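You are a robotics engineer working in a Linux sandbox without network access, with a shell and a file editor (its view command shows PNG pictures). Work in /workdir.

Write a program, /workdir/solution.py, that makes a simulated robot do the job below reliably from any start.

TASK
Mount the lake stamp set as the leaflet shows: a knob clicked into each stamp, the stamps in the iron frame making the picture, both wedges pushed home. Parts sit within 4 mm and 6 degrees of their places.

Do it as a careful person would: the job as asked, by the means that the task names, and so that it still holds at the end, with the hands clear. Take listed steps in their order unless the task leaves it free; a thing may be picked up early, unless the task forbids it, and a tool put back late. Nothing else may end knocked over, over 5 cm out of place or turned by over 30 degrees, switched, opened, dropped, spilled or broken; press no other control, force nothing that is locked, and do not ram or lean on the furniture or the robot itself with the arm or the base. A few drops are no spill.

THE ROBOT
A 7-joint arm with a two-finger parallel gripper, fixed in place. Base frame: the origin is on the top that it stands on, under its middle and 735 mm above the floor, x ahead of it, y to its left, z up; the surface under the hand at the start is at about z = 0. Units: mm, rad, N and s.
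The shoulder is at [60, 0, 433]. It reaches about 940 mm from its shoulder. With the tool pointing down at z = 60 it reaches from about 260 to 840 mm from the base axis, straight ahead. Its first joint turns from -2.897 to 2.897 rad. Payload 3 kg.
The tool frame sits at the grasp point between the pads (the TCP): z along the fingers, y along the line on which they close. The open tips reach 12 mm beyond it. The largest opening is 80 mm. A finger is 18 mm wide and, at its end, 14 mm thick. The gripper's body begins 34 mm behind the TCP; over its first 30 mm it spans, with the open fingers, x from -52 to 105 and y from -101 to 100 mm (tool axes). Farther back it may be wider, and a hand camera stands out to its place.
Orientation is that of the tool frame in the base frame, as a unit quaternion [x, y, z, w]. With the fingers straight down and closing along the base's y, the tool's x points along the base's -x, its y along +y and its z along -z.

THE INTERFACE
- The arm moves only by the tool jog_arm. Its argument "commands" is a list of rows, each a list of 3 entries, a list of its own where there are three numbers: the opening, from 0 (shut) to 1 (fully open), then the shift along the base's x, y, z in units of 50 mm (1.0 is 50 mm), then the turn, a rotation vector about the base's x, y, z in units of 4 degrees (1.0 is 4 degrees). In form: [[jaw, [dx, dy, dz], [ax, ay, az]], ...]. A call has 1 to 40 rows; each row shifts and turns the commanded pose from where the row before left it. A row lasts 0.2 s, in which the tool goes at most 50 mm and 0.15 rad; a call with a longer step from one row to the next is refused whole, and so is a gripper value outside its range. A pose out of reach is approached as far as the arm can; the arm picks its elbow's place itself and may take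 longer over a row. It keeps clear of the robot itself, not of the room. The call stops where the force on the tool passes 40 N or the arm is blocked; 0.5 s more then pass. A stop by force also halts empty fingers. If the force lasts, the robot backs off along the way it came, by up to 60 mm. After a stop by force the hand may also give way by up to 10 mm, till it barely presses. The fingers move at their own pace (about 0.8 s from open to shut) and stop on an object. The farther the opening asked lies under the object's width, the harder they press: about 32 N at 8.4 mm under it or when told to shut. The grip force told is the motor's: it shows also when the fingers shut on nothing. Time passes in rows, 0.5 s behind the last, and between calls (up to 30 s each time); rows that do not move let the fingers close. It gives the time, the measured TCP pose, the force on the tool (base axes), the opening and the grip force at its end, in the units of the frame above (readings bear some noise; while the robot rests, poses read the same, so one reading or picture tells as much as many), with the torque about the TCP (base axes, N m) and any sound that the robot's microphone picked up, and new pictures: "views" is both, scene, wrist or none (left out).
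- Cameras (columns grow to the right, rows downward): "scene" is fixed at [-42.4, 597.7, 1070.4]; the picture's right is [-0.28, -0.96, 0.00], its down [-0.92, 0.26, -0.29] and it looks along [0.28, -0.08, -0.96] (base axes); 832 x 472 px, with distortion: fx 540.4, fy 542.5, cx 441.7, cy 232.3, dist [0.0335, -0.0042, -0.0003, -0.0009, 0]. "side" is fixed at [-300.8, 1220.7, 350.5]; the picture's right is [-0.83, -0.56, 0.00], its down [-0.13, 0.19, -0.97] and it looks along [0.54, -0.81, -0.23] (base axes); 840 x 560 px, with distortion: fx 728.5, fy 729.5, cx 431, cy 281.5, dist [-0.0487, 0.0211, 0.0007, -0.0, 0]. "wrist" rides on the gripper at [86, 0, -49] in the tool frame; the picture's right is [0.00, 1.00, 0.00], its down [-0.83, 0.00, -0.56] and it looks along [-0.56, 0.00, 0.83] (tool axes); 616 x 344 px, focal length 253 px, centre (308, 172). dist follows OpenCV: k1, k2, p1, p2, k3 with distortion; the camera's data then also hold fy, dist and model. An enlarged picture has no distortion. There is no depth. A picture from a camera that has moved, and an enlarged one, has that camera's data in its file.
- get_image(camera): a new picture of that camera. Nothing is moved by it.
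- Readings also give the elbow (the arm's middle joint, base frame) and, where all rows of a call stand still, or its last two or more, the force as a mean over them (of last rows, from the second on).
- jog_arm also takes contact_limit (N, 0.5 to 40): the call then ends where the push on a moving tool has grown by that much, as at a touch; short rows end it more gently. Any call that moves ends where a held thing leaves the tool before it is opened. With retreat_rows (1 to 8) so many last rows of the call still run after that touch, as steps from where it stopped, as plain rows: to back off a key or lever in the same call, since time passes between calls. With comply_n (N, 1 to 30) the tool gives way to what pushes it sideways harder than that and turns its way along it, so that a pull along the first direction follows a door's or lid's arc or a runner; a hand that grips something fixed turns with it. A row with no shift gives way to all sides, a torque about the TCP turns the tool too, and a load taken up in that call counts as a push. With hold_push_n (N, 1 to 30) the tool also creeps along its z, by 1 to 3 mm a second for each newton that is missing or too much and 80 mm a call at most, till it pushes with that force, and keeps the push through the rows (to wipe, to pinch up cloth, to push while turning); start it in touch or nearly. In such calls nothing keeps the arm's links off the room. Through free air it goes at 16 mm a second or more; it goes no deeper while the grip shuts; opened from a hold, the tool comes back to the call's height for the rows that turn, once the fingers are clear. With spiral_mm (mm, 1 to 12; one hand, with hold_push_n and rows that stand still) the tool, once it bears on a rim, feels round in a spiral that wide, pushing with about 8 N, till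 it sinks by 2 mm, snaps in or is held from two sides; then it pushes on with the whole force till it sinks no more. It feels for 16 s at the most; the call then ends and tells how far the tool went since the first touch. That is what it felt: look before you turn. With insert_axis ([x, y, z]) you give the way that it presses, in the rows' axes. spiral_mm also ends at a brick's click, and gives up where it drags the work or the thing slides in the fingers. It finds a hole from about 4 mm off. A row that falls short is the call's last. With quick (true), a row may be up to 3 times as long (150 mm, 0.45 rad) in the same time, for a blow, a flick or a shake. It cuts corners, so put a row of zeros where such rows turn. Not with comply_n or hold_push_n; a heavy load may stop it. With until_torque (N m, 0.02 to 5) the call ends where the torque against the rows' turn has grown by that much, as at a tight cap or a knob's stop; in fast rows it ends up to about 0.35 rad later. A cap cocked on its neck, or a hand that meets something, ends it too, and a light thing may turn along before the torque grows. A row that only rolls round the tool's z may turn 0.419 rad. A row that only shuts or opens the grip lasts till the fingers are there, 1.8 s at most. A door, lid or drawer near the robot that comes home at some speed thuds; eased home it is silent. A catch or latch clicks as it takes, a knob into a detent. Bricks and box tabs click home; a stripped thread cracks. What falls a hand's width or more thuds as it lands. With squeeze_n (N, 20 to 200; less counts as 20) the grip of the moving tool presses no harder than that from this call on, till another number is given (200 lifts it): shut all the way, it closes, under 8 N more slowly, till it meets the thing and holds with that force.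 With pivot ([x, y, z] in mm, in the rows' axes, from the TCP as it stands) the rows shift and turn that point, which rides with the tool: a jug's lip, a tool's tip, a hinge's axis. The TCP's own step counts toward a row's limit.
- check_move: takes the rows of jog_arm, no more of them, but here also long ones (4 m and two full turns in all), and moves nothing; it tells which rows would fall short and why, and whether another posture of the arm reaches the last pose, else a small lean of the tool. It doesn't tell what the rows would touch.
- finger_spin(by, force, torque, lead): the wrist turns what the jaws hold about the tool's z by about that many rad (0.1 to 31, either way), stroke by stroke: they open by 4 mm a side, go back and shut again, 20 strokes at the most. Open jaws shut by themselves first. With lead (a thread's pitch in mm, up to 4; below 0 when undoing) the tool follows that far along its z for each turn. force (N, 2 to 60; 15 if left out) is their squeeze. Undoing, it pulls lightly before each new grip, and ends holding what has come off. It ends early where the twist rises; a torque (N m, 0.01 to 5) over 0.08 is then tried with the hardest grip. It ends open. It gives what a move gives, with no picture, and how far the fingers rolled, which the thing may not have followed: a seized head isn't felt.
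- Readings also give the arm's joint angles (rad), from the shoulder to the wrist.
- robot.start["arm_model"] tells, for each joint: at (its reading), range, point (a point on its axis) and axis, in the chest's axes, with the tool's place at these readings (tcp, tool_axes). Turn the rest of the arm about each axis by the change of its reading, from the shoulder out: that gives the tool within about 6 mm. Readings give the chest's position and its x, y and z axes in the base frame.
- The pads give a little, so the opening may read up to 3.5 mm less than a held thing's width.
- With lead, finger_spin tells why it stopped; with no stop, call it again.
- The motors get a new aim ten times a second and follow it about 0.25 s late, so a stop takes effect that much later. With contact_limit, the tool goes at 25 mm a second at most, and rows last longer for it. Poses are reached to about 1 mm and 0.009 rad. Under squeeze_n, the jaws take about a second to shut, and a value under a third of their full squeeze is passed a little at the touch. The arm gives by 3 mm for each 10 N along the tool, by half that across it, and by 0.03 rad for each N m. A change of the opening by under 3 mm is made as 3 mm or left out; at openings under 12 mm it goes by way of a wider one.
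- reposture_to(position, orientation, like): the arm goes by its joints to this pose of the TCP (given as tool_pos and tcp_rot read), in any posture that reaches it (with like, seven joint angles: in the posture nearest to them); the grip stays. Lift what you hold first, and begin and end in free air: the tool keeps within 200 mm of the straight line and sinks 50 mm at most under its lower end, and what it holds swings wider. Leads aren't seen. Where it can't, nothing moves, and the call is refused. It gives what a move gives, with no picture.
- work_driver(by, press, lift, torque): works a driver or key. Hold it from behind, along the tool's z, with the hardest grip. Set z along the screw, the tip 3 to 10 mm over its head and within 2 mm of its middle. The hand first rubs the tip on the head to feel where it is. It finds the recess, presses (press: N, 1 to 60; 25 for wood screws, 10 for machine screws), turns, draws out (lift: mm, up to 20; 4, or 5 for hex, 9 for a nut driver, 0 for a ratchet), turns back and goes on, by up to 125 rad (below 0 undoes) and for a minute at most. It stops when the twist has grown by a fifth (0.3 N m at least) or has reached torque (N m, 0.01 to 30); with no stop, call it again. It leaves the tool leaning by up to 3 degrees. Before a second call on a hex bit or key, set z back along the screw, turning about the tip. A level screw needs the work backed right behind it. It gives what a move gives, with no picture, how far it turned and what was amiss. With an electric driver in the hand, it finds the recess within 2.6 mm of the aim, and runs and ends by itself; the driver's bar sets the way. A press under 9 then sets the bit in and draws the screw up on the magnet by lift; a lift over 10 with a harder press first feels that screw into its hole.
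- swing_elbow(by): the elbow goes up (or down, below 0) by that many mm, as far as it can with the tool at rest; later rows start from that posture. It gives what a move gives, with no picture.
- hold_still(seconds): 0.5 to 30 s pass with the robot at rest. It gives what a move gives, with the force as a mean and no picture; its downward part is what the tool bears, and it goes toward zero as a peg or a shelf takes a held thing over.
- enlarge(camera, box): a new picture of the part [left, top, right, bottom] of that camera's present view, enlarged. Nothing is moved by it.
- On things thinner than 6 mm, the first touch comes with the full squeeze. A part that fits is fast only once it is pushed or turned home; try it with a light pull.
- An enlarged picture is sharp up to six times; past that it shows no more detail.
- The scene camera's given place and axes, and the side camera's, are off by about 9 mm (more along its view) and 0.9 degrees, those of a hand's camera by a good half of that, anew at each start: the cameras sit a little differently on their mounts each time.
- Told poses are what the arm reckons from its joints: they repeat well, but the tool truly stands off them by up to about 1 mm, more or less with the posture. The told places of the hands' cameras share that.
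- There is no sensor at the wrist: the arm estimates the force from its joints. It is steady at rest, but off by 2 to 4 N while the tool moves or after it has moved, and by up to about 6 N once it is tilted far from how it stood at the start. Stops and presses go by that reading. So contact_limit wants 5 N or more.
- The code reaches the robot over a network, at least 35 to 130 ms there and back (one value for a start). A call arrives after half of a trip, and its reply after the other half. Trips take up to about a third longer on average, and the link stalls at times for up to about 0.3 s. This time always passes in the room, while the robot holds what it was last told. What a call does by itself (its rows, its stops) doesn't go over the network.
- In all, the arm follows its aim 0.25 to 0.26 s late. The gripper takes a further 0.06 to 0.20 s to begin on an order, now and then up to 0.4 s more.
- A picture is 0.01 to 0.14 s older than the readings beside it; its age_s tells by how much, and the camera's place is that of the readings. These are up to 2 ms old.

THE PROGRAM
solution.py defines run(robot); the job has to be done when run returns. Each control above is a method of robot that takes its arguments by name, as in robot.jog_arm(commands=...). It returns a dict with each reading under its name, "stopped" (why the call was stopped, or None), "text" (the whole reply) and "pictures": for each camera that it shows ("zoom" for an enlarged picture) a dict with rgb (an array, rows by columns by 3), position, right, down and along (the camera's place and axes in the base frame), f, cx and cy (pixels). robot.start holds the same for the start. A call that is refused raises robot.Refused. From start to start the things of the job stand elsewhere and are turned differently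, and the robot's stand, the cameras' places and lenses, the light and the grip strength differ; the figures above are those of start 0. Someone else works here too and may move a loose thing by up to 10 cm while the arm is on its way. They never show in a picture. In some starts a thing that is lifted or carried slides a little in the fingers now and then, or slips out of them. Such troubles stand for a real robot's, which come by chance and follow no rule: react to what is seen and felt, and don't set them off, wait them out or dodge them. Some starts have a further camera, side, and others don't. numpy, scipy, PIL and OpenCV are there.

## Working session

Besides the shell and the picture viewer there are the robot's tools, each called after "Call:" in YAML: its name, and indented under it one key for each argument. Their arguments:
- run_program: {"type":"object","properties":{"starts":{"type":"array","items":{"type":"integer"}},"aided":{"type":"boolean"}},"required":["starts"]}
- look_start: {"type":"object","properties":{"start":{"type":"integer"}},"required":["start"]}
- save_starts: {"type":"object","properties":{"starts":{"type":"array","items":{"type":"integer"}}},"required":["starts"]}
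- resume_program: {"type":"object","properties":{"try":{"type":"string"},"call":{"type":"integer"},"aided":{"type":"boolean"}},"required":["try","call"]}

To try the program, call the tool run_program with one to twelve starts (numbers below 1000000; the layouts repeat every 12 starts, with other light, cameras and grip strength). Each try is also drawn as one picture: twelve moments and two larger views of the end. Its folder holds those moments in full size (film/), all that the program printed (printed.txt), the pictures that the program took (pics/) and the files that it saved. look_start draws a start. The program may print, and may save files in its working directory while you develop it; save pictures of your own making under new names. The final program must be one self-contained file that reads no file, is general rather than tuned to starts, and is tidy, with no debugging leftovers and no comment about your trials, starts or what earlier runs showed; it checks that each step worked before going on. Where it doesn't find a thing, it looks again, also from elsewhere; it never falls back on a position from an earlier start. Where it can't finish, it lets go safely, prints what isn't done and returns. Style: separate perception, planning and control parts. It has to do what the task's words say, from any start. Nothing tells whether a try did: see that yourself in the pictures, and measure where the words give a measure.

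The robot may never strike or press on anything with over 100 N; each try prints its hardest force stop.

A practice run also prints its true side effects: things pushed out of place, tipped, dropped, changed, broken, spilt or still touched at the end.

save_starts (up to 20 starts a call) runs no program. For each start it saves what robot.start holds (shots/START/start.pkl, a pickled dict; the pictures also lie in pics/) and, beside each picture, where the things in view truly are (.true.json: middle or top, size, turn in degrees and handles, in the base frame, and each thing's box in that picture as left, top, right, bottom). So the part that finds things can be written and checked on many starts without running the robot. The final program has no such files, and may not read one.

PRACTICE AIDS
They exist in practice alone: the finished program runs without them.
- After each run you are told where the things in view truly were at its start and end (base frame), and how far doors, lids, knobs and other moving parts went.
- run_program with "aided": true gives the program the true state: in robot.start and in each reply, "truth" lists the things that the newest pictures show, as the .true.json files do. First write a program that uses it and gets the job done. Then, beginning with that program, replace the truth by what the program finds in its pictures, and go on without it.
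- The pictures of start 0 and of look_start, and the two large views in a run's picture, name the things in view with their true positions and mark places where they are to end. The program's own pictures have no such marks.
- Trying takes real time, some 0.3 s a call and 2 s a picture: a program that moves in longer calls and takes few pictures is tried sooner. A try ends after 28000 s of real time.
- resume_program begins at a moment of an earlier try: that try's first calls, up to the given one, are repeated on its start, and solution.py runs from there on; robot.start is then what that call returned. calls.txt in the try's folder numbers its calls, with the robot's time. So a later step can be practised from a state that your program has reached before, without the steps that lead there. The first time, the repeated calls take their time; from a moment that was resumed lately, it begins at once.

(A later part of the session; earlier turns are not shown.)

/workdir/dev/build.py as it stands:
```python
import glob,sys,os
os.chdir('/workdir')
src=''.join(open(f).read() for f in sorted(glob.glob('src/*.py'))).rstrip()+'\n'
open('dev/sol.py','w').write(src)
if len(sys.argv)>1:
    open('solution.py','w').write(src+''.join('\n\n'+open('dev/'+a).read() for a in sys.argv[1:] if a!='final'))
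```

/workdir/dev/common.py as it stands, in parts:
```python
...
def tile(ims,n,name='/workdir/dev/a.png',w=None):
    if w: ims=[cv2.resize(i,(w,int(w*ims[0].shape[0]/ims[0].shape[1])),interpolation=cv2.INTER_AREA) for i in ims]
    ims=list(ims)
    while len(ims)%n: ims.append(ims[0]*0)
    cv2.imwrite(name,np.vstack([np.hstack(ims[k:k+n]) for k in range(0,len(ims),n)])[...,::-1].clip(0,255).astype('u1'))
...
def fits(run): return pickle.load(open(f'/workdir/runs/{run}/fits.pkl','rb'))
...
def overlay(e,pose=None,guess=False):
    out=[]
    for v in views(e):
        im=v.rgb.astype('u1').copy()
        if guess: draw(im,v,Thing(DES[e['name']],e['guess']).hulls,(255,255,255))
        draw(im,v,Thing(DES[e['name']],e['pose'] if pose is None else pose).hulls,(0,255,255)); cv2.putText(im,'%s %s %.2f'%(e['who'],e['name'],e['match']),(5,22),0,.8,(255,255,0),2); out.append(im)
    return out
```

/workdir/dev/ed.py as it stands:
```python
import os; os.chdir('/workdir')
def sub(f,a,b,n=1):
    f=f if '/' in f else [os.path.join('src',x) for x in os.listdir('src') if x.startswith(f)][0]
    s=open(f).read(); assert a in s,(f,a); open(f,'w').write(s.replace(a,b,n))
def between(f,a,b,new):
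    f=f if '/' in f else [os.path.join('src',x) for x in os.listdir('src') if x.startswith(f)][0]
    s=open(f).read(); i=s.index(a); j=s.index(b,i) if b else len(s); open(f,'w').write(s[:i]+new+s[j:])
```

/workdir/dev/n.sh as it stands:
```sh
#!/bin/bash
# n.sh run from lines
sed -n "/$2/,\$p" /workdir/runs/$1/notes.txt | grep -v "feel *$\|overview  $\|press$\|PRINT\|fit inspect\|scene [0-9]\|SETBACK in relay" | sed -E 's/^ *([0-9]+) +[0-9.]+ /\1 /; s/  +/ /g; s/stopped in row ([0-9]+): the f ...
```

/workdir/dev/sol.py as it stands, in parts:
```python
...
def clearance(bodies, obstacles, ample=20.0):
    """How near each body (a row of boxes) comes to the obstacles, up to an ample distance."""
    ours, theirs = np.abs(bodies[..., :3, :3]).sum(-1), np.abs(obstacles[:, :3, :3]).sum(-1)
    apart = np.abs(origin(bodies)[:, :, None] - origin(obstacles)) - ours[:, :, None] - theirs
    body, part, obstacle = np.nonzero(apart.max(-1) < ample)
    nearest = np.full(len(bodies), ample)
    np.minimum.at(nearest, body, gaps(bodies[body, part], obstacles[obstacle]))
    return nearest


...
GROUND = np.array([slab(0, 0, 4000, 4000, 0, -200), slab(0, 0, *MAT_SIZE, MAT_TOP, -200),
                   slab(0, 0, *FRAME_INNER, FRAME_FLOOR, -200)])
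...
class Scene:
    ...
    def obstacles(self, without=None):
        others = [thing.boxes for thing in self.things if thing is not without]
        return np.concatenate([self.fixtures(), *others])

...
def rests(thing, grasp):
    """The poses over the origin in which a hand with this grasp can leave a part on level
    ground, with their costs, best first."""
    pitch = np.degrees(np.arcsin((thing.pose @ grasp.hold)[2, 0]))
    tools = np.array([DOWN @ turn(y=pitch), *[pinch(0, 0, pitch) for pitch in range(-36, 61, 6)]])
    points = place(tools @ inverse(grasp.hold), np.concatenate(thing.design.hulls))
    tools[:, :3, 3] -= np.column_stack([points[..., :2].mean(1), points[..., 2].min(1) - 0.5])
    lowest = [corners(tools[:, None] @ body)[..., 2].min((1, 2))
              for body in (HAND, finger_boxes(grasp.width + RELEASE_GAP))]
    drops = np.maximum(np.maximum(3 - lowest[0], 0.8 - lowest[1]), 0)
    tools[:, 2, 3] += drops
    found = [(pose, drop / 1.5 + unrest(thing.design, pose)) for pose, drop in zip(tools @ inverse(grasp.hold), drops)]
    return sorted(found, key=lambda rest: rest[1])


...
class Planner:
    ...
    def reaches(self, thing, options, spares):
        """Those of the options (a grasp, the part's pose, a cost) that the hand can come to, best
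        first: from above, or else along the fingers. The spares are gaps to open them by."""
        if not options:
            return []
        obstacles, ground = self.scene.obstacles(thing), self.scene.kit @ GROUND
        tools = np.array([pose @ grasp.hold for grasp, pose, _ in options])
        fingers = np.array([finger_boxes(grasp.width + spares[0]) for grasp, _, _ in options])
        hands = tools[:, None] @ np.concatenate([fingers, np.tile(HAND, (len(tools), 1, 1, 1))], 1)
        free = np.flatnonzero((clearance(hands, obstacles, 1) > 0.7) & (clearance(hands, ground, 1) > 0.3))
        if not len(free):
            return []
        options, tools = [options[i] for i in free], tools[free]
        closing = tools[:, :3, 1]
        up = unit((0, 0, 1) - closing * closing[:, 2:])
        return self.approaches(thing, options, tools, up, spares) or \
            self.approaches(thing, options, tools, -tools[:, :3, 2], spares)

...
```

```bash
cd /workdir/dev; cat > _e.py <<'E'
from ed import *
sub('00_','nearest = np.full(len(bodies), ample)','nearest = np.full(len(bodies), float(ample))')
sub('44_','''        obstacles, ground = self.scene.obstacles(thing), self.scene.kit @ GROUND
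''','''        solids = np.concatenate([self.scene.obstacles(thing), self.scene.kit @ GROUND])
''')
sub('44_','free = np.flatnonzero((clearance(hands, obstacles, 1) > 0.7) & (clearance(hands, ground, 1) > 0.3))','free = np.flatnonzero(clearance(hands, solids, 1.1) > 1)')
sub('44_','np.maximum(3 - lowest[0], 0.8 - lowest[1])','np.maximum(3 - lowest[0], 1.2 - lowest[1])')
E
python3 _e.py; python3 build.py; grep -n "clearance(" ../src/*.py | cut -c1-170; cat ../runs/026_start27/printed.txt; ./n.sh 026_start27 "===== short wedge" 150
```

```text
../src/00_head.py:123:def clearance(bodies, obstacles, ample=20.0):
../src/30_scene.py:112:                if not self.is_mounted(thing) and clearance(thing.boxes[None], room)[0] < -1]
../src/42_routes.py:34:    room = clearance(subdivided(route)[:, None] @ body, np.concatenate([obstacles, [LOOSE_LAYER]]), 30.0)
../src/42_routes.py:63:    room = np.minimum(clearance(poses[:, None] @ body, obstacles),
../src/42_routes.py:64:                      clearance(chain.wrist_boxes(ends), obstacles))
../src/44_grasps.py:114:    return [grasp for grasp, room in zip(grasps, clearance(hands, wedge.design.boxes)) if room > 1]
../src/44_grasps.py:147:    return [push for push, room in zip(found, clearance(hands, thing.knob.boxes)) if room > 4]
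../src/44_grasps.py:199:        free = np.flatnonzero(clearance(hands, solids, 1.1) > 1)
../src/44_grasps.py:216:            return clearance(swept.reshape(len(ways), -1, 4, 4), obstacles, 8.0)
../src/44_grasps.py:226:        able &= clearance(self.chain.wrist_boxes(joints), obstacles) > 5
../src/44_grasps.py:286:        rooms = clearance((holes @ slab(0, 0, 40, 40, 50, 9))[:, None], self.scene.obstacles(thing))
../src/44_grasps.py:299:        room = clearance(areas, np.concatenate([self.scene.obstacles(), [kit @ FRAME_ROOM]]), 50)
../src/44_grasps.py:325:            rooms = [clearance(path[:, None] @ thing.boxes, solid, 0.0) for solid in solids]
../src/62_pilot.py:42:        if np.isfinite(strain[0]) and clearance(swing[:, None] @ self.body, self.scene.obstacles()).min() > 15:
1114 long wedge: the long wedge has met something over the frame
1163 long wedge: the bay stamp has met something in the frame
1205 bay stamp: the bay stamp is not where it was
1223 bay stamp: the bay stamp is not where it was
1241 bay stamp: the bay stamp is not where it was
1259 bay stamp: the bay stamp is not where it was
1277 bay stamp: the bay stamp is not where it was
1030 ===== short wedge
1030 review_frame
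1037 follow (array([-0.3, 0.1, 0. ]), np.float64(-0.07))
1037 fit review_frame treetop m0.85 at [-53.4 43.6 21. ] tilt 0.0 moved [ 1.1 0.4 -0. ] 0.0 err [ 0.7 -0.4 0.5] tt 0 #188
1037 fit review_frame cloud m0.85 at [-0.6 44. 21. ] tilt 0.0 moved [ 0.3 0.5 -0. ] 0.5 err [-0. -0.2 0.5] tt 0 #189
1037 fit review_frame bird m0.88 at [47.3 44.5 21. ] tilt 0.0 moved [ 1.3 1. -0. ] 0.5 err [ 0.4 -0.2 0.5] tt 0 #190
1037 fit review_frame trunk m0.91 at [-60.5 2.8 21. ] tilt 0.0 moved [ 1. 1.2 -0. ] 0.0 err [ 0.8 -0.3 0.5] tt 0 #191
1037 fit review_frame hillside m0.82 at [ 0.6 2.1 21. ] tilt 0.0 moved [ 1. 1.8 -0. ] 0.1 err [ 0.1 -0.4 0.5] tt 0 #192
1037 fit review_frame peak m0.84 at [55.8 1.7 21. ] tilt 0.0 moved [-0.4 0.7 -0. ] 0.3 err [0.6 0.4 0.5] tt 0 #193
1037 fit review_frame ripple m0.68 at [-63.1 -35.6 21. ] tilt 0.0 moved [ 1.3 0.6 -0. ] 0.5 err [ 0.4 -0.6 0.5] tt 0 #194
1037 fit review_frame shore m0.86 at [ -6.7 -38.1 21. ] tilt 0.0 moved [-0.3 0.6 -0. ] 0.2 err [-0.1 -0. 0.5] tt 0 #195
1037 fit review_frame bay m0.75 at [ 50.3 -37.3 21. ] tilt 0.0 moved [ 0.6 2.2 -0. ] 0.1 err [ 0.6 -0. 0.5] tt 0 #196
1037 grip short cost 0.8 open 22.0 tilt 0
1041 fit check short m0.81 at [213.9 128.8 38.9] tilt 0.3 moved [-0. 1.2 -0. ] 0.3 err [0.4 1.1 0.4] tt 0 #197
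1043 feel -> 0.4 f [-0.7 -0.4 2.5] w 22.1
1044 hold w 7.6 of 8.0
1045 set_wedge 
1048 fit check_held short m0.71 at [80.4 5.9 87.5] tilt 2.1 moved [ 1.2 0.1 -11.1] 2.1 err [ 2.7 -0.2 -11. ] tt 0 SLIDE [ 0.3 1.5 -0. ] #198
1051 fit check_held short m0.73 at [80.1 5.9 95.8] tilt 2.1 moved [ 1.4 0. -3.1] 1.8 err [ 3.7 0.1 -13.7] tt 2 SLIDE [-0.1 2.4 10.6] #199
1053 feel -> 0.5 f [0.2 0.1 0.7] w 7.6
1054 feel -> 1.0 f [ 0.9 -0.8 0.2] w 7.6
1056 feel -> 0.9 f [-0.8 0.2 1. ] w 7.6
1056 press 
1062 press -> False z 80.9 f [-0.4 -0.1 2.9]
1070 fit settled short m0.75 at [79.8 2.5 44. ] tilt 0.0 moved [ 0.2 -0.4 -0. ] 0.0 err [0.3 0.4 0.5] tt 0 #201
1070 accept True short m0.75 at [79.8 2.5 44. ] tilt 0 err [0.3 0.4 0.5] tt 0
1070 ===== long wedge
1070 grip long cost 0.8 open 22.0 tilt 0
1074 fit check long m0.76 at [ 5.1 -121.7 39. ] tilt 0.1 moved [ 0.3 -4.9 0.1] 0.2 err [ 0.2 -4.7 0.5] tt 0 #202
1076 feel -> 0.7 f [ 0. -0.5 1.9] w 21.6
1077 hold w 7.6 of 8.0
1078 set_wedge 
1081 fit check_held long m0.76 at [ -1.5 -57.1 97.8] tilt 3.0 moved [ 0.1 1.8 -1. ] 2.9 err [-0.2 -3.2 -0.7] tt 0 SLIDE [-0.3 -5. -0.3] #203
1083 feel -> 0.8 f [-0.5 -0.5 4.3] w 7.6
1084 feel -> 0.7 f [0.4 0.3 1.4] w 7.6
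1086 ! jog_arm stopped in row 10: the force on the tool changed b f [-0.1, 0.3, 2.7] w 7.6 at [ 0.1 -57.2 85.4]
1086 feel -> 7.6 f [-0.1 0.3 2.7] w 7.6
1086 press 
1092 press -> False z 85.4 f [-1.4 -0.2 1.4]
1100 fit settled long m0.59 at [ -7.1 -57.4 44.1] tilt 0.0 moved [-1.9 -0.9 0.1] 2.1 err [-2.4 -1.6 -7.4] tt 6 #205
1100 accept True long m0.74 at [ -8. -55.6 51.3] tilt 6 err [-0.6 -0.7 -0.2] tt 6
1100 ===== long wedge
1100 nudge? long [-11.5 1.9 7.5] [ 0.7 6. -0.1]
1100 grip long cost 0.8 open 22.0 tilt 6
1104 fit check long m0.75 at [ -6.1 -55.2 51.3] tilt 5.9 moved [ 0.3 -1.9 0. ] 0.5 err [-0.3 -2.6 -0.2] tt 6 #206
1106 feel -> 0.9 f [0.1 0.4 1.5] w 21.6
1107 hold w 7.6 of 8.0
1108 set_wedge 
1111 fit check_held long m0.76 at [ 3.7 -57.1 99. ] tilt 5.2 moved [-0.1 -3.2 0.3] 5.5 err [-0.1 -5.4 0.5] tt 0 SLIDE [-0. -2.2 -0.1] #207
1113 feel -> 2.5 f [-0.7 1.2 4.3] w 7.6
1114 SETBACK in set_wedge the long wedge has met something over the frame
1114 ===== long wedge
1115 ===== putting back
1115 stand
1119 fit check_held long m0.80 at [ -2.7 -121.9 89.3] tilt 4.4 moved [-0.1 2.6 -4.3] 4.5 err [ 0.1 6.1 -4.2] tt 2 SLIDE [-0.2 -3.5 -0.1] #20
1121 ! jog_arm stopped in row 12: the force on the tool changed b f [-0.5, 0.3, 2.6] w 7.6 at [ -0.8 -122.4 79.2]
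1121 feel -> 2.7 f [-0.5 0.3 2.6] w 7.6
1129 fit settled long m0.68 at [ 5.4 -123.6 39.1] tilt 0.0 moved [-2.2 -0.4 0.1] 2.0 err [-1.7 0. -6.5] tt 5 #210
1129 accept True long m0.78 at [ 5. -121.4 44.8] tilt 5 err [ 0.5 0.4 -0.7] tt 5
1129 review_frame
1136 follow (array([-0.4, 0.2, 0. ]), np.float64(0.03))
1136 fit review_frame treetop m0.92 at [-53.5 43.4 21. ] tilt 0.0 moved [ 0.9 0.5 -0. ] 0.1 err [ 0.5 -0.3 0.5] tt 0 #211
1136 fit review_frame cloud m0.95 at [-0.6 43.8 21. ] tilt 0.0 moved [ 0.1 0.5 -0. ] 0.2 err [-0.3 -0.2 0.5] tt 0 #212
1136 fit review_frame bird m0.92 at [47.2 44.5 21. ] tilt 0.0 moved [ 1.2 1.2 -0. ] 0.3 err [ 0.3 -0. 0.5] tt 0 #213
1136 fit review_frame trunk m0.95 at [-60.5 2.8 21. ] tilt 0.0 moved [ 1. 1.2 -0. ] 0.0 err [-0.2 -0.3 0.5] tt 0 #214
1136 fit review_frame hillside m0.93 at [ 0.6 2.8 21. ] tilt 0.0 moved [ 1.7 1.8 -0. ] 0.0 err [-0.2 -0.4 0.5] tt 0 #215
1136 fit review_frame peak m0.82 at [55.6 2.7 21. ] tilt 0.0 moved [ 0.5 0.8 -0. ] 0.0 err [-0.5 0.6 0.5] tt 0 #216
1136 fit review_frame ripple m0.79 at [-63.1 -35.3 21. ] tilt 0.0 moved [1.6 0.6 0. ] 0.8 err [0.7 0.4 0.5] tt 0 #217
1136 fit review_frame shore m0.93 at [ -7.1 -35.3 21. ] tilt 0.0 moved [2.5 1. 0. ] 1.0 err [0.7 0.4 0.5] tt 0 #218
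1136 fit review_frame bay m0.89 at [ 50.4 -35.4 21. ] tilt 0.0 moved [ 2.5 2.1 -0. ] 0.0 err [ 0.5 -0.1 0.5] tt 0 #219
1136 fit review_frame short m0.78 at [79.8 4.4 44. ] tilt 0.0 moved [ 1.9 0. -0. ] 0.2 err [0.2 0.4 0.5] tt 0 #220
1142 fit settled shore m0.93 at [ -6.9 -35.3 21. ] tilt 0.0 moved [-0.1 -0.1 -0. ] 0.1 err [0.7 0.2 0.5] tt 0 #222
1142 accept True shore m0.93 at [ -6.9 -35.3 21. ] tilt 0 err [0.7 0.2 0.5] tt 0
1148 fit settled bay m0.62 at [ 50.2 -34.9 21. ] tilt 0.0 moved [-1. -0. -0.] 2.3 err [1. 0. 0.5] tt 0 #224
1148 accept True bay m0.80 at [ 50.2 -33.9 20.7] tilt 9 err [2. 0.1 0.2] tt 0
1148 nudge? bay [-1.3 1.3 -0.4] [ 9. 1.5 -0.1]
1148 grip bay cost 0.8 open 31.0 tilt 9
1153 fit check bay m0.81 at [ 49.5 -33.4 20.7] tilt 9.2 moved [0.5 0.7 0. ] 0.3 err [2.5 0.8 0.2] tt 0 #225
1155 feel -> 0.2 f [-1. 0.2 1. ] w 31.1
1156 hold w 16.2 of 17.0
1157 set_stamp 
1160 fit check_held bay m0.82 at [ 52.1 -39.4 76.1] tilt 3.6 moved [-2.2 -0.6 -0.5] 3.6 err [ 0.4 0.2 -1.4] tt 9 SLIDE [ 0.1 -2.7 0.9] #226
1162 ! jog_arm touch5 f [0.3, 0.4, 3.1] w 16.2 at [ 52.2 -39.9 80.6]
1162 feel -> 21.8 f [0.3 0.4 3.1] w 16.2
1163 SETBACK in set_stamp the bay stamp has met something in the frame
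1163 ===== bay stamp
1164 lay_down
1168 feel -> 2.0 f [-0.6 -1. 4.6] w 16.2
1176 fit settled bay m-0.22 at [-173.6 -119.3 16. ] tilt 0.0 moved [ 1. 0.6 -0. ] 2.4 err [4.9 0. 0.5] tt 0 #228
1176 accept False bay m0.37 at [-173.1 -120.4 23.7] tilt 10 err [ 3.9 -0.5 8.2] tt 0
1176 review_frame
1183 follow (array([-0. , 0.3, 0. ]), np.float64(-0.07))
1183 fit review_frame treetop m0.86 at [-53.4 43.5 21. ] tilt 0.0 moved [ 1.1 0.4 -0. ] 0.1 err [ 0.6 -0.4 0.5] tt 0 #229
1183 fit review_frame cloud m0.92 at [-0.6 44. 21. ] tilt 0.0 moved [ 0.2 0.5 -0. ] 0.5 err [-0.1 -0.3 0.5] tt 0 #230
1183 fit review_frame bird m0.90 at [47.3 44.7 21. ] tilt 0.0 moved [ 1.5 1. -0. ] 0.0 err [ 0.6 -0.2 0.5] tt 0 #231
1183 fit review_frame trunk m0.86 at [-60.4 2.9 21. ] tilt 0.0 moved [ 1.1 1.2 -0. ] 0.2 err [-0.1 -0.4 0.5] tt 0 #232
1183 fit review_frame hillside m0.87 at [ 0.6 3. 21. ] tilt 0.0 moved [ 1.9 1.8 -0. ] 0.1 err [-0. -0.4 0.5] tt 0 #233
1183 fit review_frame peak m0.87 at [55.6 2.8 21. ] tilt 0.0 moved [ 0.7 0.9 -0. ] 0.2 err [-0.3 0.6 0.5] tt 0 #234
1183 fit review_frame ripple m0.82 at [-63.1 -35.3 21. ] tilt 0.0 moved [ 1.5 0.6 -0. ] 1.0 err [ 0.7 -0.6 0.5] tt 0 #235
1183 fit review_frame shore m0.92 at [ -8. -35.4 21. ] tilt 0.0 moved [-0.1 1.1 -0. ] 0.0 err [0.6 0.3 0.5] tt 0 #236
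1183 fit review_frame short m0.78 at [80.6 4.3 44. ] tilt 0.0 moved [ 1.8 -0.8 0. ] 0.8 err [ 0.1 -0.4 0.5] tt 0 #237
1189 fit settled hillside m0.85 at [ 0.6 3. 21. ] tilt 0.0 moved [ 0.2 -0. -0. ] 0.1 err [-0.1 -0.4 0.5] tt 0 #239
1189 accept True hillside m0.85 at [ 0.6 3. 21. ] tilt 0 err [-0.1 -0.4 0.5] tt 0
1195 fit settled short m0.82 at [80.3 4.5 44. ] tilt 0.0 moved [-0. 0.1 -0. ] 0.1 err [ 0.3 -0.1 0.5] tt 0 #241
1195 accept True short m0.82 at [80.3 4.5 44. ] tilt 0 err [ 0.3 -0.1 0.5] tt 0
1201 fit settled ripple m0.88 at [-63.2 -35.5 21. ] tilt 0.0 moved [-0.9 0.4 -0. ] 0.4 err [ 0.5 -0.5 0.5] tt 0 #243
1201 accept True ripple m0.88 at [-63.2 -35.5 21. ] tilt 0 err [ 0.5 -0.5 0.5] tt 0
1201 grip bay cost 0.8 open 31.0 tilt 0
1205 fit check bay m0.24 at [-174.9 -122. 16.7] tilt 0.4 moved [-2. 0.9 -0. ] 7.1 err [2.2 1.3 1.2] tt 0 #244
1205 SETBACK in grip the bay stamp is not where it was
1205 ===== bay stamp
1211 fit settled bay m-0.13 at [-176.4 -117.4 16. ] tilt 0.0 moved [1.3 3.2 0. ] 1.0 err [6.8 2.8 0.5] tt 0 #246
1211 accept False bay m0.23 at [-173.2 -118.8 20.2] tilt 11 err [ 5.5 -0.4 4.7] tt 0
1211 review_frame
1218 follow (array([-0.4, 0.2, 0. ]), np.float64(-0.0))
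1218 fit review_frame treetop m0.90 at [-53.7 43.6 21. ] tilt 0.0 moved [ 1.1 0.7 -0. ] 0.1 err [ 0.6 -0.2 0.5] tt 0 #247
1218 fit review_frame cloud m0.94 at [-0.9 43.9 21. ] tilt 0.0 moved [ 0.2 0.7 -0. ] 0.5 err [-0.1 0. 0.5] tt 0 #248
1218 fit review_frame bird m0.92 at [47. 44.6 21. ] tilt 0.0 moved [ 1.4 1.3 -0. ] 0.0 err [0.5 0.1 0.5] tt 0 #249
1218 fit review_frame trunk m0.92 at [-60.7 2.7 21. ] tilt 0.0 moved [ 0.9 1.4 -0. ] 0.3 err [-0.2 -0.1 0.5] tt 0 #250
1218 fit review_frame hillside m0.89 at [ 0.4 2.9 21. ] tilt 0.0 moved [-0.1 0.2 -0. ] 0.0 err [-0.1 -0.2 0.5] tt 0 #251
1218 fit review_frame peak m0.80 at [55.4 2.7 21. ] tilt 0.0 moved [ 0.6 1.1 -0. ] 0.2 err [-0.4 0.8 0.5] tt 0 #252
1218 fit review_frame ripple m0.83 at [-63.5 -35.4 21. ] tilt 0.0 moved [ 0.1 0.2 -0. ] 0.3 err [ 0.6 -0.3 0.5] tt 0 #253
1218 fit review_frame shore m0.91 at [ -8.4 -35.5 21. ] tilt 0.0 moved [-0.2 1.4 -0. ] 0.1 err [0.5 0.6 0.5] tt 0 #254
1218 fit review_frame short m0.71 at [79.9 4.5 44. ] tilt 0.0 moved [ 0. 0.4 -0. ] 0.9 err [0.4 0.3 0.5] tt 0 #255
1218 grip bay cost 0.8 open 31.0 tilt 0
1223 fit check bay m0.28 at [-174.6 -122.4 16.7] tilt 0.4 moved [-2.4 0.6 -0. ] 7.1 err [1.8 1. 1.2] tt 0 #256
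1223 SETBACK in grip the bay stamp is not where it was
1223 ===== bay stamp
1229 fit settled bay m0.17 at [-177. -119.8 16. ] tilt 0.0 moved [-0.3 0.6 0. ] 1.5 err [4.4 3.4 0.5] tt 0 #258
1229 accept True bay m0.73 at [-176.4 -119.5 20.7] tilt 13 err [4.7 2.8 5.2] tt 0
1229 review_frame
1236 follow (array([-0.3, 0.5, 0. ]), np.float64(0.04))
1236 fit review_frame treetop m0.89 at [-53.6 43.7 21. ] tilt 0.0 moved [ 1.2 0.6 -0. ] 0.0 err [ 0.8 -0.3 0.5] tt 0 #259
1236 fit review_frame cloud m0.93 at [-0.8 44. 21. ] tilt 0.0 moved [ 0.3 0.7 -0. ] 0.3 err [-0. -0.1 0.5] tt 0 #260
1236 fit review_frame bird m0.90 at [47.2 45. 21. ] tilt 0.0 moved [ 1.7 1.1 -0. ] 0.3 err [ 0.8 -0.1 0.5] tt 0 #261
1236 fit review_frame trunk m0.92 at [-60.6 3. 21. ] tilt 0.0 moved [ 1.2 1.3 -0. ] 0.2 err [ 0.1 -0.2 0.5] tt 0 #262
1236 fit review_frame hillside m0.88 at [ 0.6 3.2 21. ] tilt 0.0 moved [ 0.2 0. -0. ] 0.1 err [ 0.2 -0.3 0.5] tt 0 #263
1236 fit review_frame peak m0.81 at [55.5 3.1 21. ] tilt 0.0 moved [ 0.9 1. -0. ] 0.1 err [-0.1 0.7 0.5] tt 0 #264
1236 fit review_frame ripple m0.82 at [-63.3 -35.2 21. ] tilt 0.0 moved [ 0.4 0.1 -0. ] 0.3 err [ 0.9 -0.4 0.5] tt 0 #265
1236 fit review_frame shore m0.90 at [ -8.2 -35.2 21. ] tilt 0.0 moved [ 0.1 1.2 -0. ] 0.1 err [0.8 0.4 0.5] tt 0 #266
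1236 fit review_frame short m0.65 at [80. 4.9 44. ] tilt 0.0 moved [ 0.5 0.3 -0. ] 1.0 err [0.8 0.2 0.5] tt 0 #267
1236 grip bay cost 0.8 open 31.0 tilt 13
1241 fit check bay m0.32 at [-176.1 -119.7 20.7] tilt 13.0 moved [-0.1 -0.3 -0. ] 0.8 err [4.6 2.5 5.2] tt 0 #268
1241 SETBACK in grip the bay stamp is not where it was
1241 ===== bay stamp
1247 fit settled bay m0.18 at [-176.6 -121.2 16. ] tilt 0.0 moved [-1.8 -0.2 0. ] 2.2 err [3. 3. 0.5] tt 0 #270
1247 accept True bay m0.61 at [-176.8 -119.5 20. ] tilt 15 err [4.8 3.2 4.5] tt 0
1247 review_frame
1254 follow (array([-0.4, 0.3, 0. ]), np.float64(-0.06))
1254 fit review_frame treetop m0.89 at [-53.7 43.6 21. ] tilt 0.0 moved [ 1.2 0.7 -0. ] 0.1 err [ 0.7 -0.2 0.5] tt 0 #271
```

```bash
cd /workdir/dev; cat ../src/22_stamps* ../src/24_outlines*; cat > t.py <<'E'
from common import *
F=fits('026_start27'); ims=[]
for i in (202,206,223,227,244,245): ims+=overlay(F[i],guess=True)
tile([cv2.resize(i,(616,344)) for i in ims],3)
E
python3 t.py
```

```text
# ======================================================================================
# Perception: stamps
# ======================================================================================

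PLAN_STEP = 2.0  # mm to the pixel
FACE_YAWS = range(0, 360, 5)
TONE_WEIGHTS = np.array([1.0, 2.0, 1.5], np.float32)
LEANS = [turn(z=yaw) @ turn(y=tilt) for tilt, step in ((0, 360), (28, 60), (58, 36), (88, 30))
         for yaw in range(0, 360, step)]


def plan_grid(reach):
    """Points round the origin, so many pixels of a plan to each side."""
    ticks = np.arange(-reach, reach + 1) * PLAN_STEP
    return np.array([(x, y, 0) for y in ticks for x in ticks])


PATCH = plan_grid(21)


@functools.cache
def face(design):
    """A stamp's part of the picture, less its rim, and the points on the stamp that it covers."""
    picture = cv2.imdecode(np.frombuffer(base64.b64decode(PICTURE), np.uint8), cv2.IMREAD_COLOR)
    top = 0
    for depth, row in STAMP_ROWS:
        if design.name in row:
            width = row[design.name]
            left = sum(list(row.values())[:list(row).index(design.name)])
            x, y = np.meshgrid(np.arange(width) - (width - 1) / 2, (depth - 1) / 2 - np.arange(depth))
            rgb = picture[top:top + depth, left:left + width, ::-1].astype(np.float32)
            return rgb[1:-1, 1:-1], np.stack([x, y, 0 * x], -1)[1:-1, 1:-1]
        top += depth


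@functools.cache
def turned_faces(design):
    """A face as a patch at each yaw: the masks, the mean tones, and the tones less these."""
    rgb, points = face(design)
    local = np.array([PATCH[:, :2] @ turn(z=yaw)[:2, :2] for yaw in FACE_YAWS])
    masks = (np.abs(local) <= points[0, -1, :2] - 0.5).all(-1).astype(np.float32)
    masks /= masks.sum(1, keepdims=True)
    patches = tones(sample(blurred(rgb, 1.4), (local - points[0, 0, :2]) * (1, -1))) * TONE_WEIGHTS
    means = np.einsum("fp,fpc->fc", masks, patches)
    return masks, means, patches - means[:, None]


def face_scores(patches, design):
    """How much each patch of tones looks like a stamp's face at each yaw."""
    masks, face_means, faces = turned_faces(design)
    means = np.einsum("fp,npc->nfc", masks, patches, optimize=True)
    spreads = (patches ** 2).sum(-1) @ masks.T - (means ** 2).sum(-1)
    overlap = patches.reshape(len(patches), -1) @ (masks[..., None] * faces).reshape(len(faces), -1).T
    likeness = overlap / np.sqrt((spreads + 0.003) * np.einsum("fp,fpc->f", masks, faces ** 2))
    return likeness - 0.4 * length((means - face_means)[..., 1:])


def dark_spots(view, middle, half):
    """What may be the holes of stamps, round a point at their height."""
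    rgb, seen, points = view.plan(middle, half, PLAN_STEP)
    light = tones(blurred(rgb, 0.5))[..., 0]
    return points[peaks((blurred(light, 3.0) - blurred(light, 1.2) - 0.02) * seen, 7, int(8 + half / 7))]


def guess_stamps(view, holes, designs, leans):
    """Likely stamps with their holes near these points, the best first."""
    if not len(holes):
        return []
    tone = tones(blurred(view.rgb, 1.3 * view.scale(holes.mean(0)))) * TONE_WEIGHTS
    guesses = []
    for lean in leans:
        spots = (holes[:, None] + place(lean, plan_grid(1))).reshape(-1, 3)
        spots = spots[unit(origin(view.pose) - spots) @ lean[:3, 2] > 0.35]
        if len(spots):
            patches = sample(tone, view.project(spots[:, None] + place(lean, PATCH)))
            for design in designs:
                scores = face_scores(patches, design)
                spot, yaw = np.unravel_index(scores.argmax(), scores.shape)
                guesses.append(Thing(design, shift(*spots[spot]) @ lean @ turn(z=FACE_YAWS[yaw]), scores.max()))
    return sorted([guess for guess in guesses if guess.match > 0.3], key=lambda guess: -guess.match)


def line_art(rgb, weight, blur):
    """The drawing on a face, with shade and glare taken out."""
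    def mean(values, sigma):
        return blurred(values * weight, sigma) / (blurred(weight, sigma) + 1e-6)

    light = np.log(rgb.mean(-1) + 6)
    disc = cv2.getStructuringElement(cv2.MORPH_ELLIPSE, (13, 13))
    ink = cv2.morphologyEx(light, cv2.MORPH_BLACKHAT, disc, borderType=cv2.BORDER_REPLICATE)
    detail = mean(ink, blur) - mean(ink, 2 + 2 * blur)
    return weight * detail / np.sqrt(mean(detail ** 2, 6) + 0.002)


def fit_stamp(views, guess, spread, axes=None, others=()):
    """The stamp laid on its picture in these views; the spread counts in the axes given."""
    rgb, points = face(guess.design)
    axes = guess.pose if axes is None else axes
    screens = np.concatenate([guess.boxes[1:]] + [other.boxes for other in others if other.design.kind != "stamp"])
    sharp = [blurred(view.rgb, 0.35 * view.scale(origin(guess.pose))) for view in views]
    masks = [view.sees(place(guess.pose, points), screens).astype(np.float32) for view in views]

    def arts(step, masks, blur):
        spots = place(nudged(guess.pose, axes, step), points)
        return np.ravel([line_art(sample(image, view.project(spots)), mask, blur)
                         for view, image, mask in zip(views, sharp, masks)])

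    step = np.zeros(6)
    for blur in (3.0, 1.5, 0.7):
        wanted = np.ravel([line_art(rgb, mask, blur) for mask in masks])
        step = best_step(lambda x: 0.15 * (arts(x, masks, blur) - wanted), spread, step)
    masks = [mask * (length(points) > 5.5) for mask in masks]
    found, wanted = arts(step, masks, 0.9), np.ravel([line_art(rgb, mask, 0.9) for mask in masks])
    match = found @ wanted / (length(found) * length(wanted) + 1e-6) * min(1, 2 * np.mean(masks))
    return replace(guess, pose=nudged(guess.pose, axes, step), match=float(match))


def find_stamps(view, middle, half, designs, toppled=False):
    """Those of these stamps whose faces a view shows round a point at their usual height. Toppled
    ones may lean any way, or lie on something."""
    guesses = guess_stamps(view, dark_spots(view, middle, half), designs, LEANS if toppled else LEANS[:1])
    if toppled:
        higher = view.on_plane(view.project(middle), middle + (0, 0, 24))
        guesses = guesses[:3] + guess_stamps(view, dark_spots(view, higher, half), designs, LEANS)[:3]
    spread = (10, 10, 15, 20, 20, 15) if toppled else (10, 10, 3, 8, 8, 15)
    found = [fit_stamp([view], guess, spread) for guess in guesses]
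    return sorted([stamp for stamp in found if stamp.match > 0.58], key=lambda stamp: -stamp.match)


# ======================================================================================
# Perception: knobs, wedges and the rubber of stamps, by the outline of their colour
# ======================================================================================

COLOURS = {"knob": redness, "wedge": yellowness, "stamp": redness}


def outline_distance(view, hulls, pixels):
    """How far each pixel lies outside the outline of these convex parts, in pixels."""
    nearest = np.inf
    for hull in hulls:
        ring = view.project(hull)
        ring = ring[cv2.convexHull(ring.astype(np.float32), returnPoints=False)[:, 0]]
        normals = unit((np.roll(ring, -1, 0) - ring)[:, ::-1] * (1, -1))
        nearest = np.minimum(nearest, (pixels @ normals.T - (ring * normals).sum(1)).max(1))
    return nearest


def is_alike(other, design):
    """Whether a thing shows the colour that a design is found by."""
    return other.design.kind != "stamp" and COLOURS[other.design.kind] is COLOURS[design.kind]


class Outline:
    """The pixels of a view round a thing, and how far each has the thing's colour."""

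    def __init__(self, view, thing, others, reach):
        self.view, self.design, kind = view, thing.design, thing.design.kind
        self.scale = view.scale(thing.middle)
        ring = view.project(np.concatenate(thing.painted))
        spacing = max(1.0, 0.2 * reach * self.scale)
        ticks = [np.arange(low - reach * self.scale, high + reach * self.scale, spacing)
                 for low, high in zip(ring.min(0), ring.max(0))]
        pixels = np.stack(np.meshgrid(*ticks), -1)
        colour = COLOURS[kind](sample(blurred(view.rgb, 0.4 * spacing), pixels)).ravel()
        pixels = pixels.reshape(-1, 2)
        distance = outline_distance(view, thing.painted, pixels)
        near = np.abs(distance) < reach * self.scale
        _, across, axis = thing.pose[:3, :3].T
        flank = np.cross(axis, np.cross(axis, origin(view.pose) - thing.middle))
        normal = {"knob": flank, "wedge": across, "stamp": axis}[kind]
        spots = view.on_plane(pixels, np.concatenate(thing.painted).mean(0), normal)
        unlike = [other.pose @ other.design.boxes for other in others if not is_alike(other, self.design)]
        keep = near & (view.sees(spots, np.concatenate([NO_BOXES, *unlike])) | view.shows(pixels) & (colour > 0.8))
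        for other in others:
            if is_alike(other, self.design) and length(other.middle - thing.middle) < 130:
                keep &= outline_distance(view, other.hulls, pixels) > np.minimum(distance, self.scale)
        self.pixels, self.colour, self.share = pixels[keep], colour[keep], keep.sum() / max(1, near.sum())

    def cover(self, pose, softness=0.4):
        """How far each pixel would have the colour with the thing in this pose."""
        hulls = [place(pose, hull) for hull in self.design.painted]
        distance = outline_distance(self.view, hulls, self.pixels) / self.scale
        return 0.5 - 0.5 * np.tanh(distance / (softness + 0.6 / self.scale))


def fit_outline(views, guess, spread, axes=None, others=()):
    """The thing laid on its outline in these views; the spread counts in the axes given."""
    axes = shift(*guess.middle) if axes is None else axes
    step, thing = np.zeros(6), guess
    for reach in (7.0, 3.0):
        outlines = [Outline(view, thing, others, reach) for view in views]

        def misses(x):
            pose = nudged(guess.pose, axes, x)
            return np.concatenate([outline.cover(pose, reach / 7) - outline.colour for outline in outlines])

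        step = best_step(misses, spread, step)
        thing = Thing(guess.design, nudged(guess.pose, axes, step))
    cover = np.concatenate([outline.cover(thing.pose) for outline in outlines])
    colour = np.concatenate([outline.colour for outline in outlines])
    overlap = np.minimum(cover, colour).sum() / max(1, np.maximum(cover, colour).sum())
    thing.match = float(overlap * min(1, 2 * np.mean([outline.share for outline in outlines])))
    return thing


@functools.cache
def knob_shapes():
    """A lying knob's outline in a plan of 1.5 mm to the pixel, and its rim, for each yaw."""
    ticks = np.arange(-19, 20) * 1.5
    grid = np.stack(np.meshgrid(ticks, ticks), -1)
    shapes = {}
    for yaw in range(0, 360, 10):
        along, across = np.moveaxis(grid @ turn(z=yaw)[:2, :2], -1, 0)
        radius = np.interp(along + KNOB_LENGTH / 2, *np.transpose(KNOB_PROFILE), left=-1, right=-1)
        body = ramp(radius - np.abs(across), -0.5, 1.0)
        rim = cv2.dilate(body, np.ones((5, 5))) - body
        shapes[yaw] = body, (body - 0.5 * rim) / body.sum()
    return shapes


def guess_knobs(view, kit, middle, half, known):
    """Likely lying knobs round a point at their height, but for those known: red of their shape."""
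    rgb, seen, points = view.plan(middle, half, 1.5)
    red = redness(rgb) * seen
    for knob in known:
        red[outline_distance(view, knob.hulls, view.project(points).reshape(-1, 2)).reshape(red.shape) < 1] = 0
    guesses = []
    while len(guesses) < 12:
        scores = {yaw: cv2.filter2D(red, -1, kernel) for yaw, (_, kernel) in knob_shapes().items()}
        yaw = max(scores, key=lambda yaw: scores[yaw].max())
        if scores[yaw].max() < 0.28:
            break
        peak = np.unravel_index(scores[yaw].argmax(), red.shape)
        spot = np.zeros_like(red)
        spot[peak] = 1
        red *= np.clip(1 - 1.5 * cv2.filter2D(spot, -1, knob_shapes()[yaw][0][::-1, ::-1].copy()), 0, 1)
        ground = ground_height(kit, points[peak])
        x, y, _ = view.on_plane(view.project(points[peak]), (0, 0, ground + KNOB_LYING_HEIGHT))
        guesses.append(Thing(KNOB, lying_knob(x, y, ground, yaw), float(scores[yaw].max())))
    return guesses


def find_knobs(view, kit, middle, half, known):
    """What may be knobs round a point at their height, but for those known."""
    knobs = guess_knobs(view, kit, middle, half, known)
    for index, guess in enumerate(knobs):
        others = [*known, *knobs[:index], *knobs[index + 1:]]
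        knobs[index] = fit_outline([view], guess, (6, 6, 0.3, 2, 2, 20), others=others)
    return [knob for knob in knobs if knob.match > 0.4]


class Patches:
    """The patches of a design's colour in a view, but for those of known things, largest first."""

    def __init__(self, view, design, point, known):
        self.view, self.step = view, max(1, int(0.7 * view.scale(point)))
        pixels = np.stack(np.meshgrid(*[np.arange(0, edge, self.step) for edge in view.size]), -1)
        self.free = np.ones(pixels.shape[:2], bool)
        for other in known:
            if is_alike(other, design) and view.shows(view.project(other.middle), -50):
                distance = outline_distance(view, other.hulls, pixels.reshape(-1, 2))
                self.free &= distance.reshape(self.free.shape) > 1 + view.scale(other.middle)
        colour = COLOURS[design.kind](sample(blurred(view.rgb, 0.7 * self.step), pixels))
        _, self.labels, stats, middles = cv2.connectedComponentsWithStats(np.uint8((colour > 0.5) & self.free))
        self.middles = middles[1:] * self.step
        self.points = view.on_plane(self.middles, point)
        self.areas = stats[1:, cv2.CC_STAT_AREA] * (self.step / view.scale(self.points)) ** 2

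    def nearest(self, point):
        """Which patch is the most likely one to belong to a thing at this point."""
        return (np.minimum(self.areas, 1500) / (length(self.points - point) + 20)).argmax()

    def overlaps(self, index, design, poses):
        """How well the design's outline in each pose covers a patch."""
        patch, scores = self.labels == index + 1, []
        rings = [np.int32(8 * self.view.project(place(poses, hull)) / self.step) for hull in design.painted]
        for parts in zip(*rings):
            drawn = np.zeros(patch.shape, np.uint8)
            for ring in parts:
                cv2.fillConvexPoly(drawn, cv2.convexHull(ring), 1, shift=3)
            cover = drawn.view(bool) & self.free
            scores.append(np.count_nonzero(cover & patch) / np.count_nonzero(cover | patch))
        return np.array(scores)


def fit_patch(views, design, point, others):
    """A part in any attitude and at any height, laid on the patch of its colour nearest to a point."""
    patches = [Patches(view, design, point, others) for view in views]
    if not all(len(each.areas) for each in patches):
        return Thing(design, shift(*point))
    chosen = [(each, each.nearest(point)) for each in patches]
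    rays = [unit(each.view.rays(each.middles[index])) for each, index in chosen]
    across = np.array([np.eye(3) - np.outer(ray, ray) for ray in rays])
    eyes = np.array([origin(view.pose) for view in views])
    heart = np.linalg.solve(across.sum(0) + 1e-4 * np.eye(3), np.einsum("vij,vj->i", across, eyes) + 1e-4 * point)
    centre = shift(*-np.average(origin(design.boxes), 0, np.linalg.det(design.boxes)))
    if design.kind == "stamp":
        centre = shift(z=STAMP_HEIGHT)
    chance, best = np.random.default_rng(0), np.array([shift(*heart)])
    for count, spread in ((1200, (0, 360)), (60, (3, 8)), (50, (1.5, 4))):
        moves = np.tile(np.eye(4), (count, 1, 1))
        moves[1:, :3, 3] = chance.normal(0, spread[0], (count - 1, 3))
        moves[1:, :3, :3] = Rotation.from_rotvec(chance.normal(0, spread[1], (count - 1, 3)), True).as_matrix()
        tries = (best[:, None] @ moves).reshape(-1, 4, 4)
        scores = sum(each.overlaps(index, design, tries @ centre) for each, index in chosen) / len(views)
        if design.kind == "stamp":
            scores *= ((eyes[0] - origin(tries)) * tries[:, :3, 2]).sum(1) < 0
        best = tries[np.argsort(-scores)[:8]]
    found = fit_outline(views, Thing(design, best[0] @ centre), (6, 6, 6, 15, 15, 15), others=others)
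    found.match = min(found.match, scores.max() + 0.1)
    return found


GOOD_MATCH, SURE_MATCH = {"stamp": 0.55, "knob": 0.62, "wedge": 0.55}, 0.8
LEVEL = (3, 3, 0.03, 0.03, 0.03, 6)  # the spread of a fit that keeps the height and the tilt


def fit_part(views, guess, spread, axes=None, others=()):
    """A part laid on what these views show of it: a stamp's face, or else the part's colour."""
    by_face = guess.design.kind == "stamp" and views[0].facing(guess.pose) > 0
    return (fit_stamp if by_face else fit_outline)(views, guess, spread, axes, others)


def resting_poses(thing, kit):
    """The poses near its own in which a part would rest level on the ground, or stand in a rack."""
    x, y, _ = thing.middle
    ground = ground_height(kit, thing.middle)
    if thing.design is not KNOB:
        axis = thing.pose[:3, np.abs(thing.pose[2, :3]).argmax()]
        twist = unit(np.cross(axis * np.sign(axis[2]), (0, 0, 1))) * np.degrees(np.arccos(min(1, abs(axis[2]))))
        level = replace(thing, pose=shift(x, y) @ turn(*twist) @ shift(*-thing.middle) @ thing.pose)
        return [moved(level.pose, (0, 0, ground - np.concatenate(level.hulls)[:, 2].min()))]
    if length(place(kit, RACK_HOLES) - origin(thing.pose)).min() < 15 and tilt_of(thing.pose) < 20:
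        return [shift(x, y, kit[2, 3] + RACK_TOP) @ SEATED]
    return [lying_knob(x, y, ground, heading(thing.pose[:3, 2]), slope) for slope in (KNOB_SLOPE, 0)]


def settled(views, thing, kit, others):
    """The part as it would rest, if that fits the views about as well. A wedge's outline tells
    its height only to a few mm."""
    rests = [fit_part(views, replace(thing, pose=pose), LEVEL, shift(*thing.middle), others)
             for pose in resting_poses(thing, kit)]
    rest = max(rests, key=lambda rest: rest.match)
    alike = thing.design.kind == "wedge" and abs(rest.middle[2] - thing.middle[2]) < 4 and tilt_of(thing.pose) < 6
    return rest if alike or rest.match > thing.match - 0.05 else thing
```

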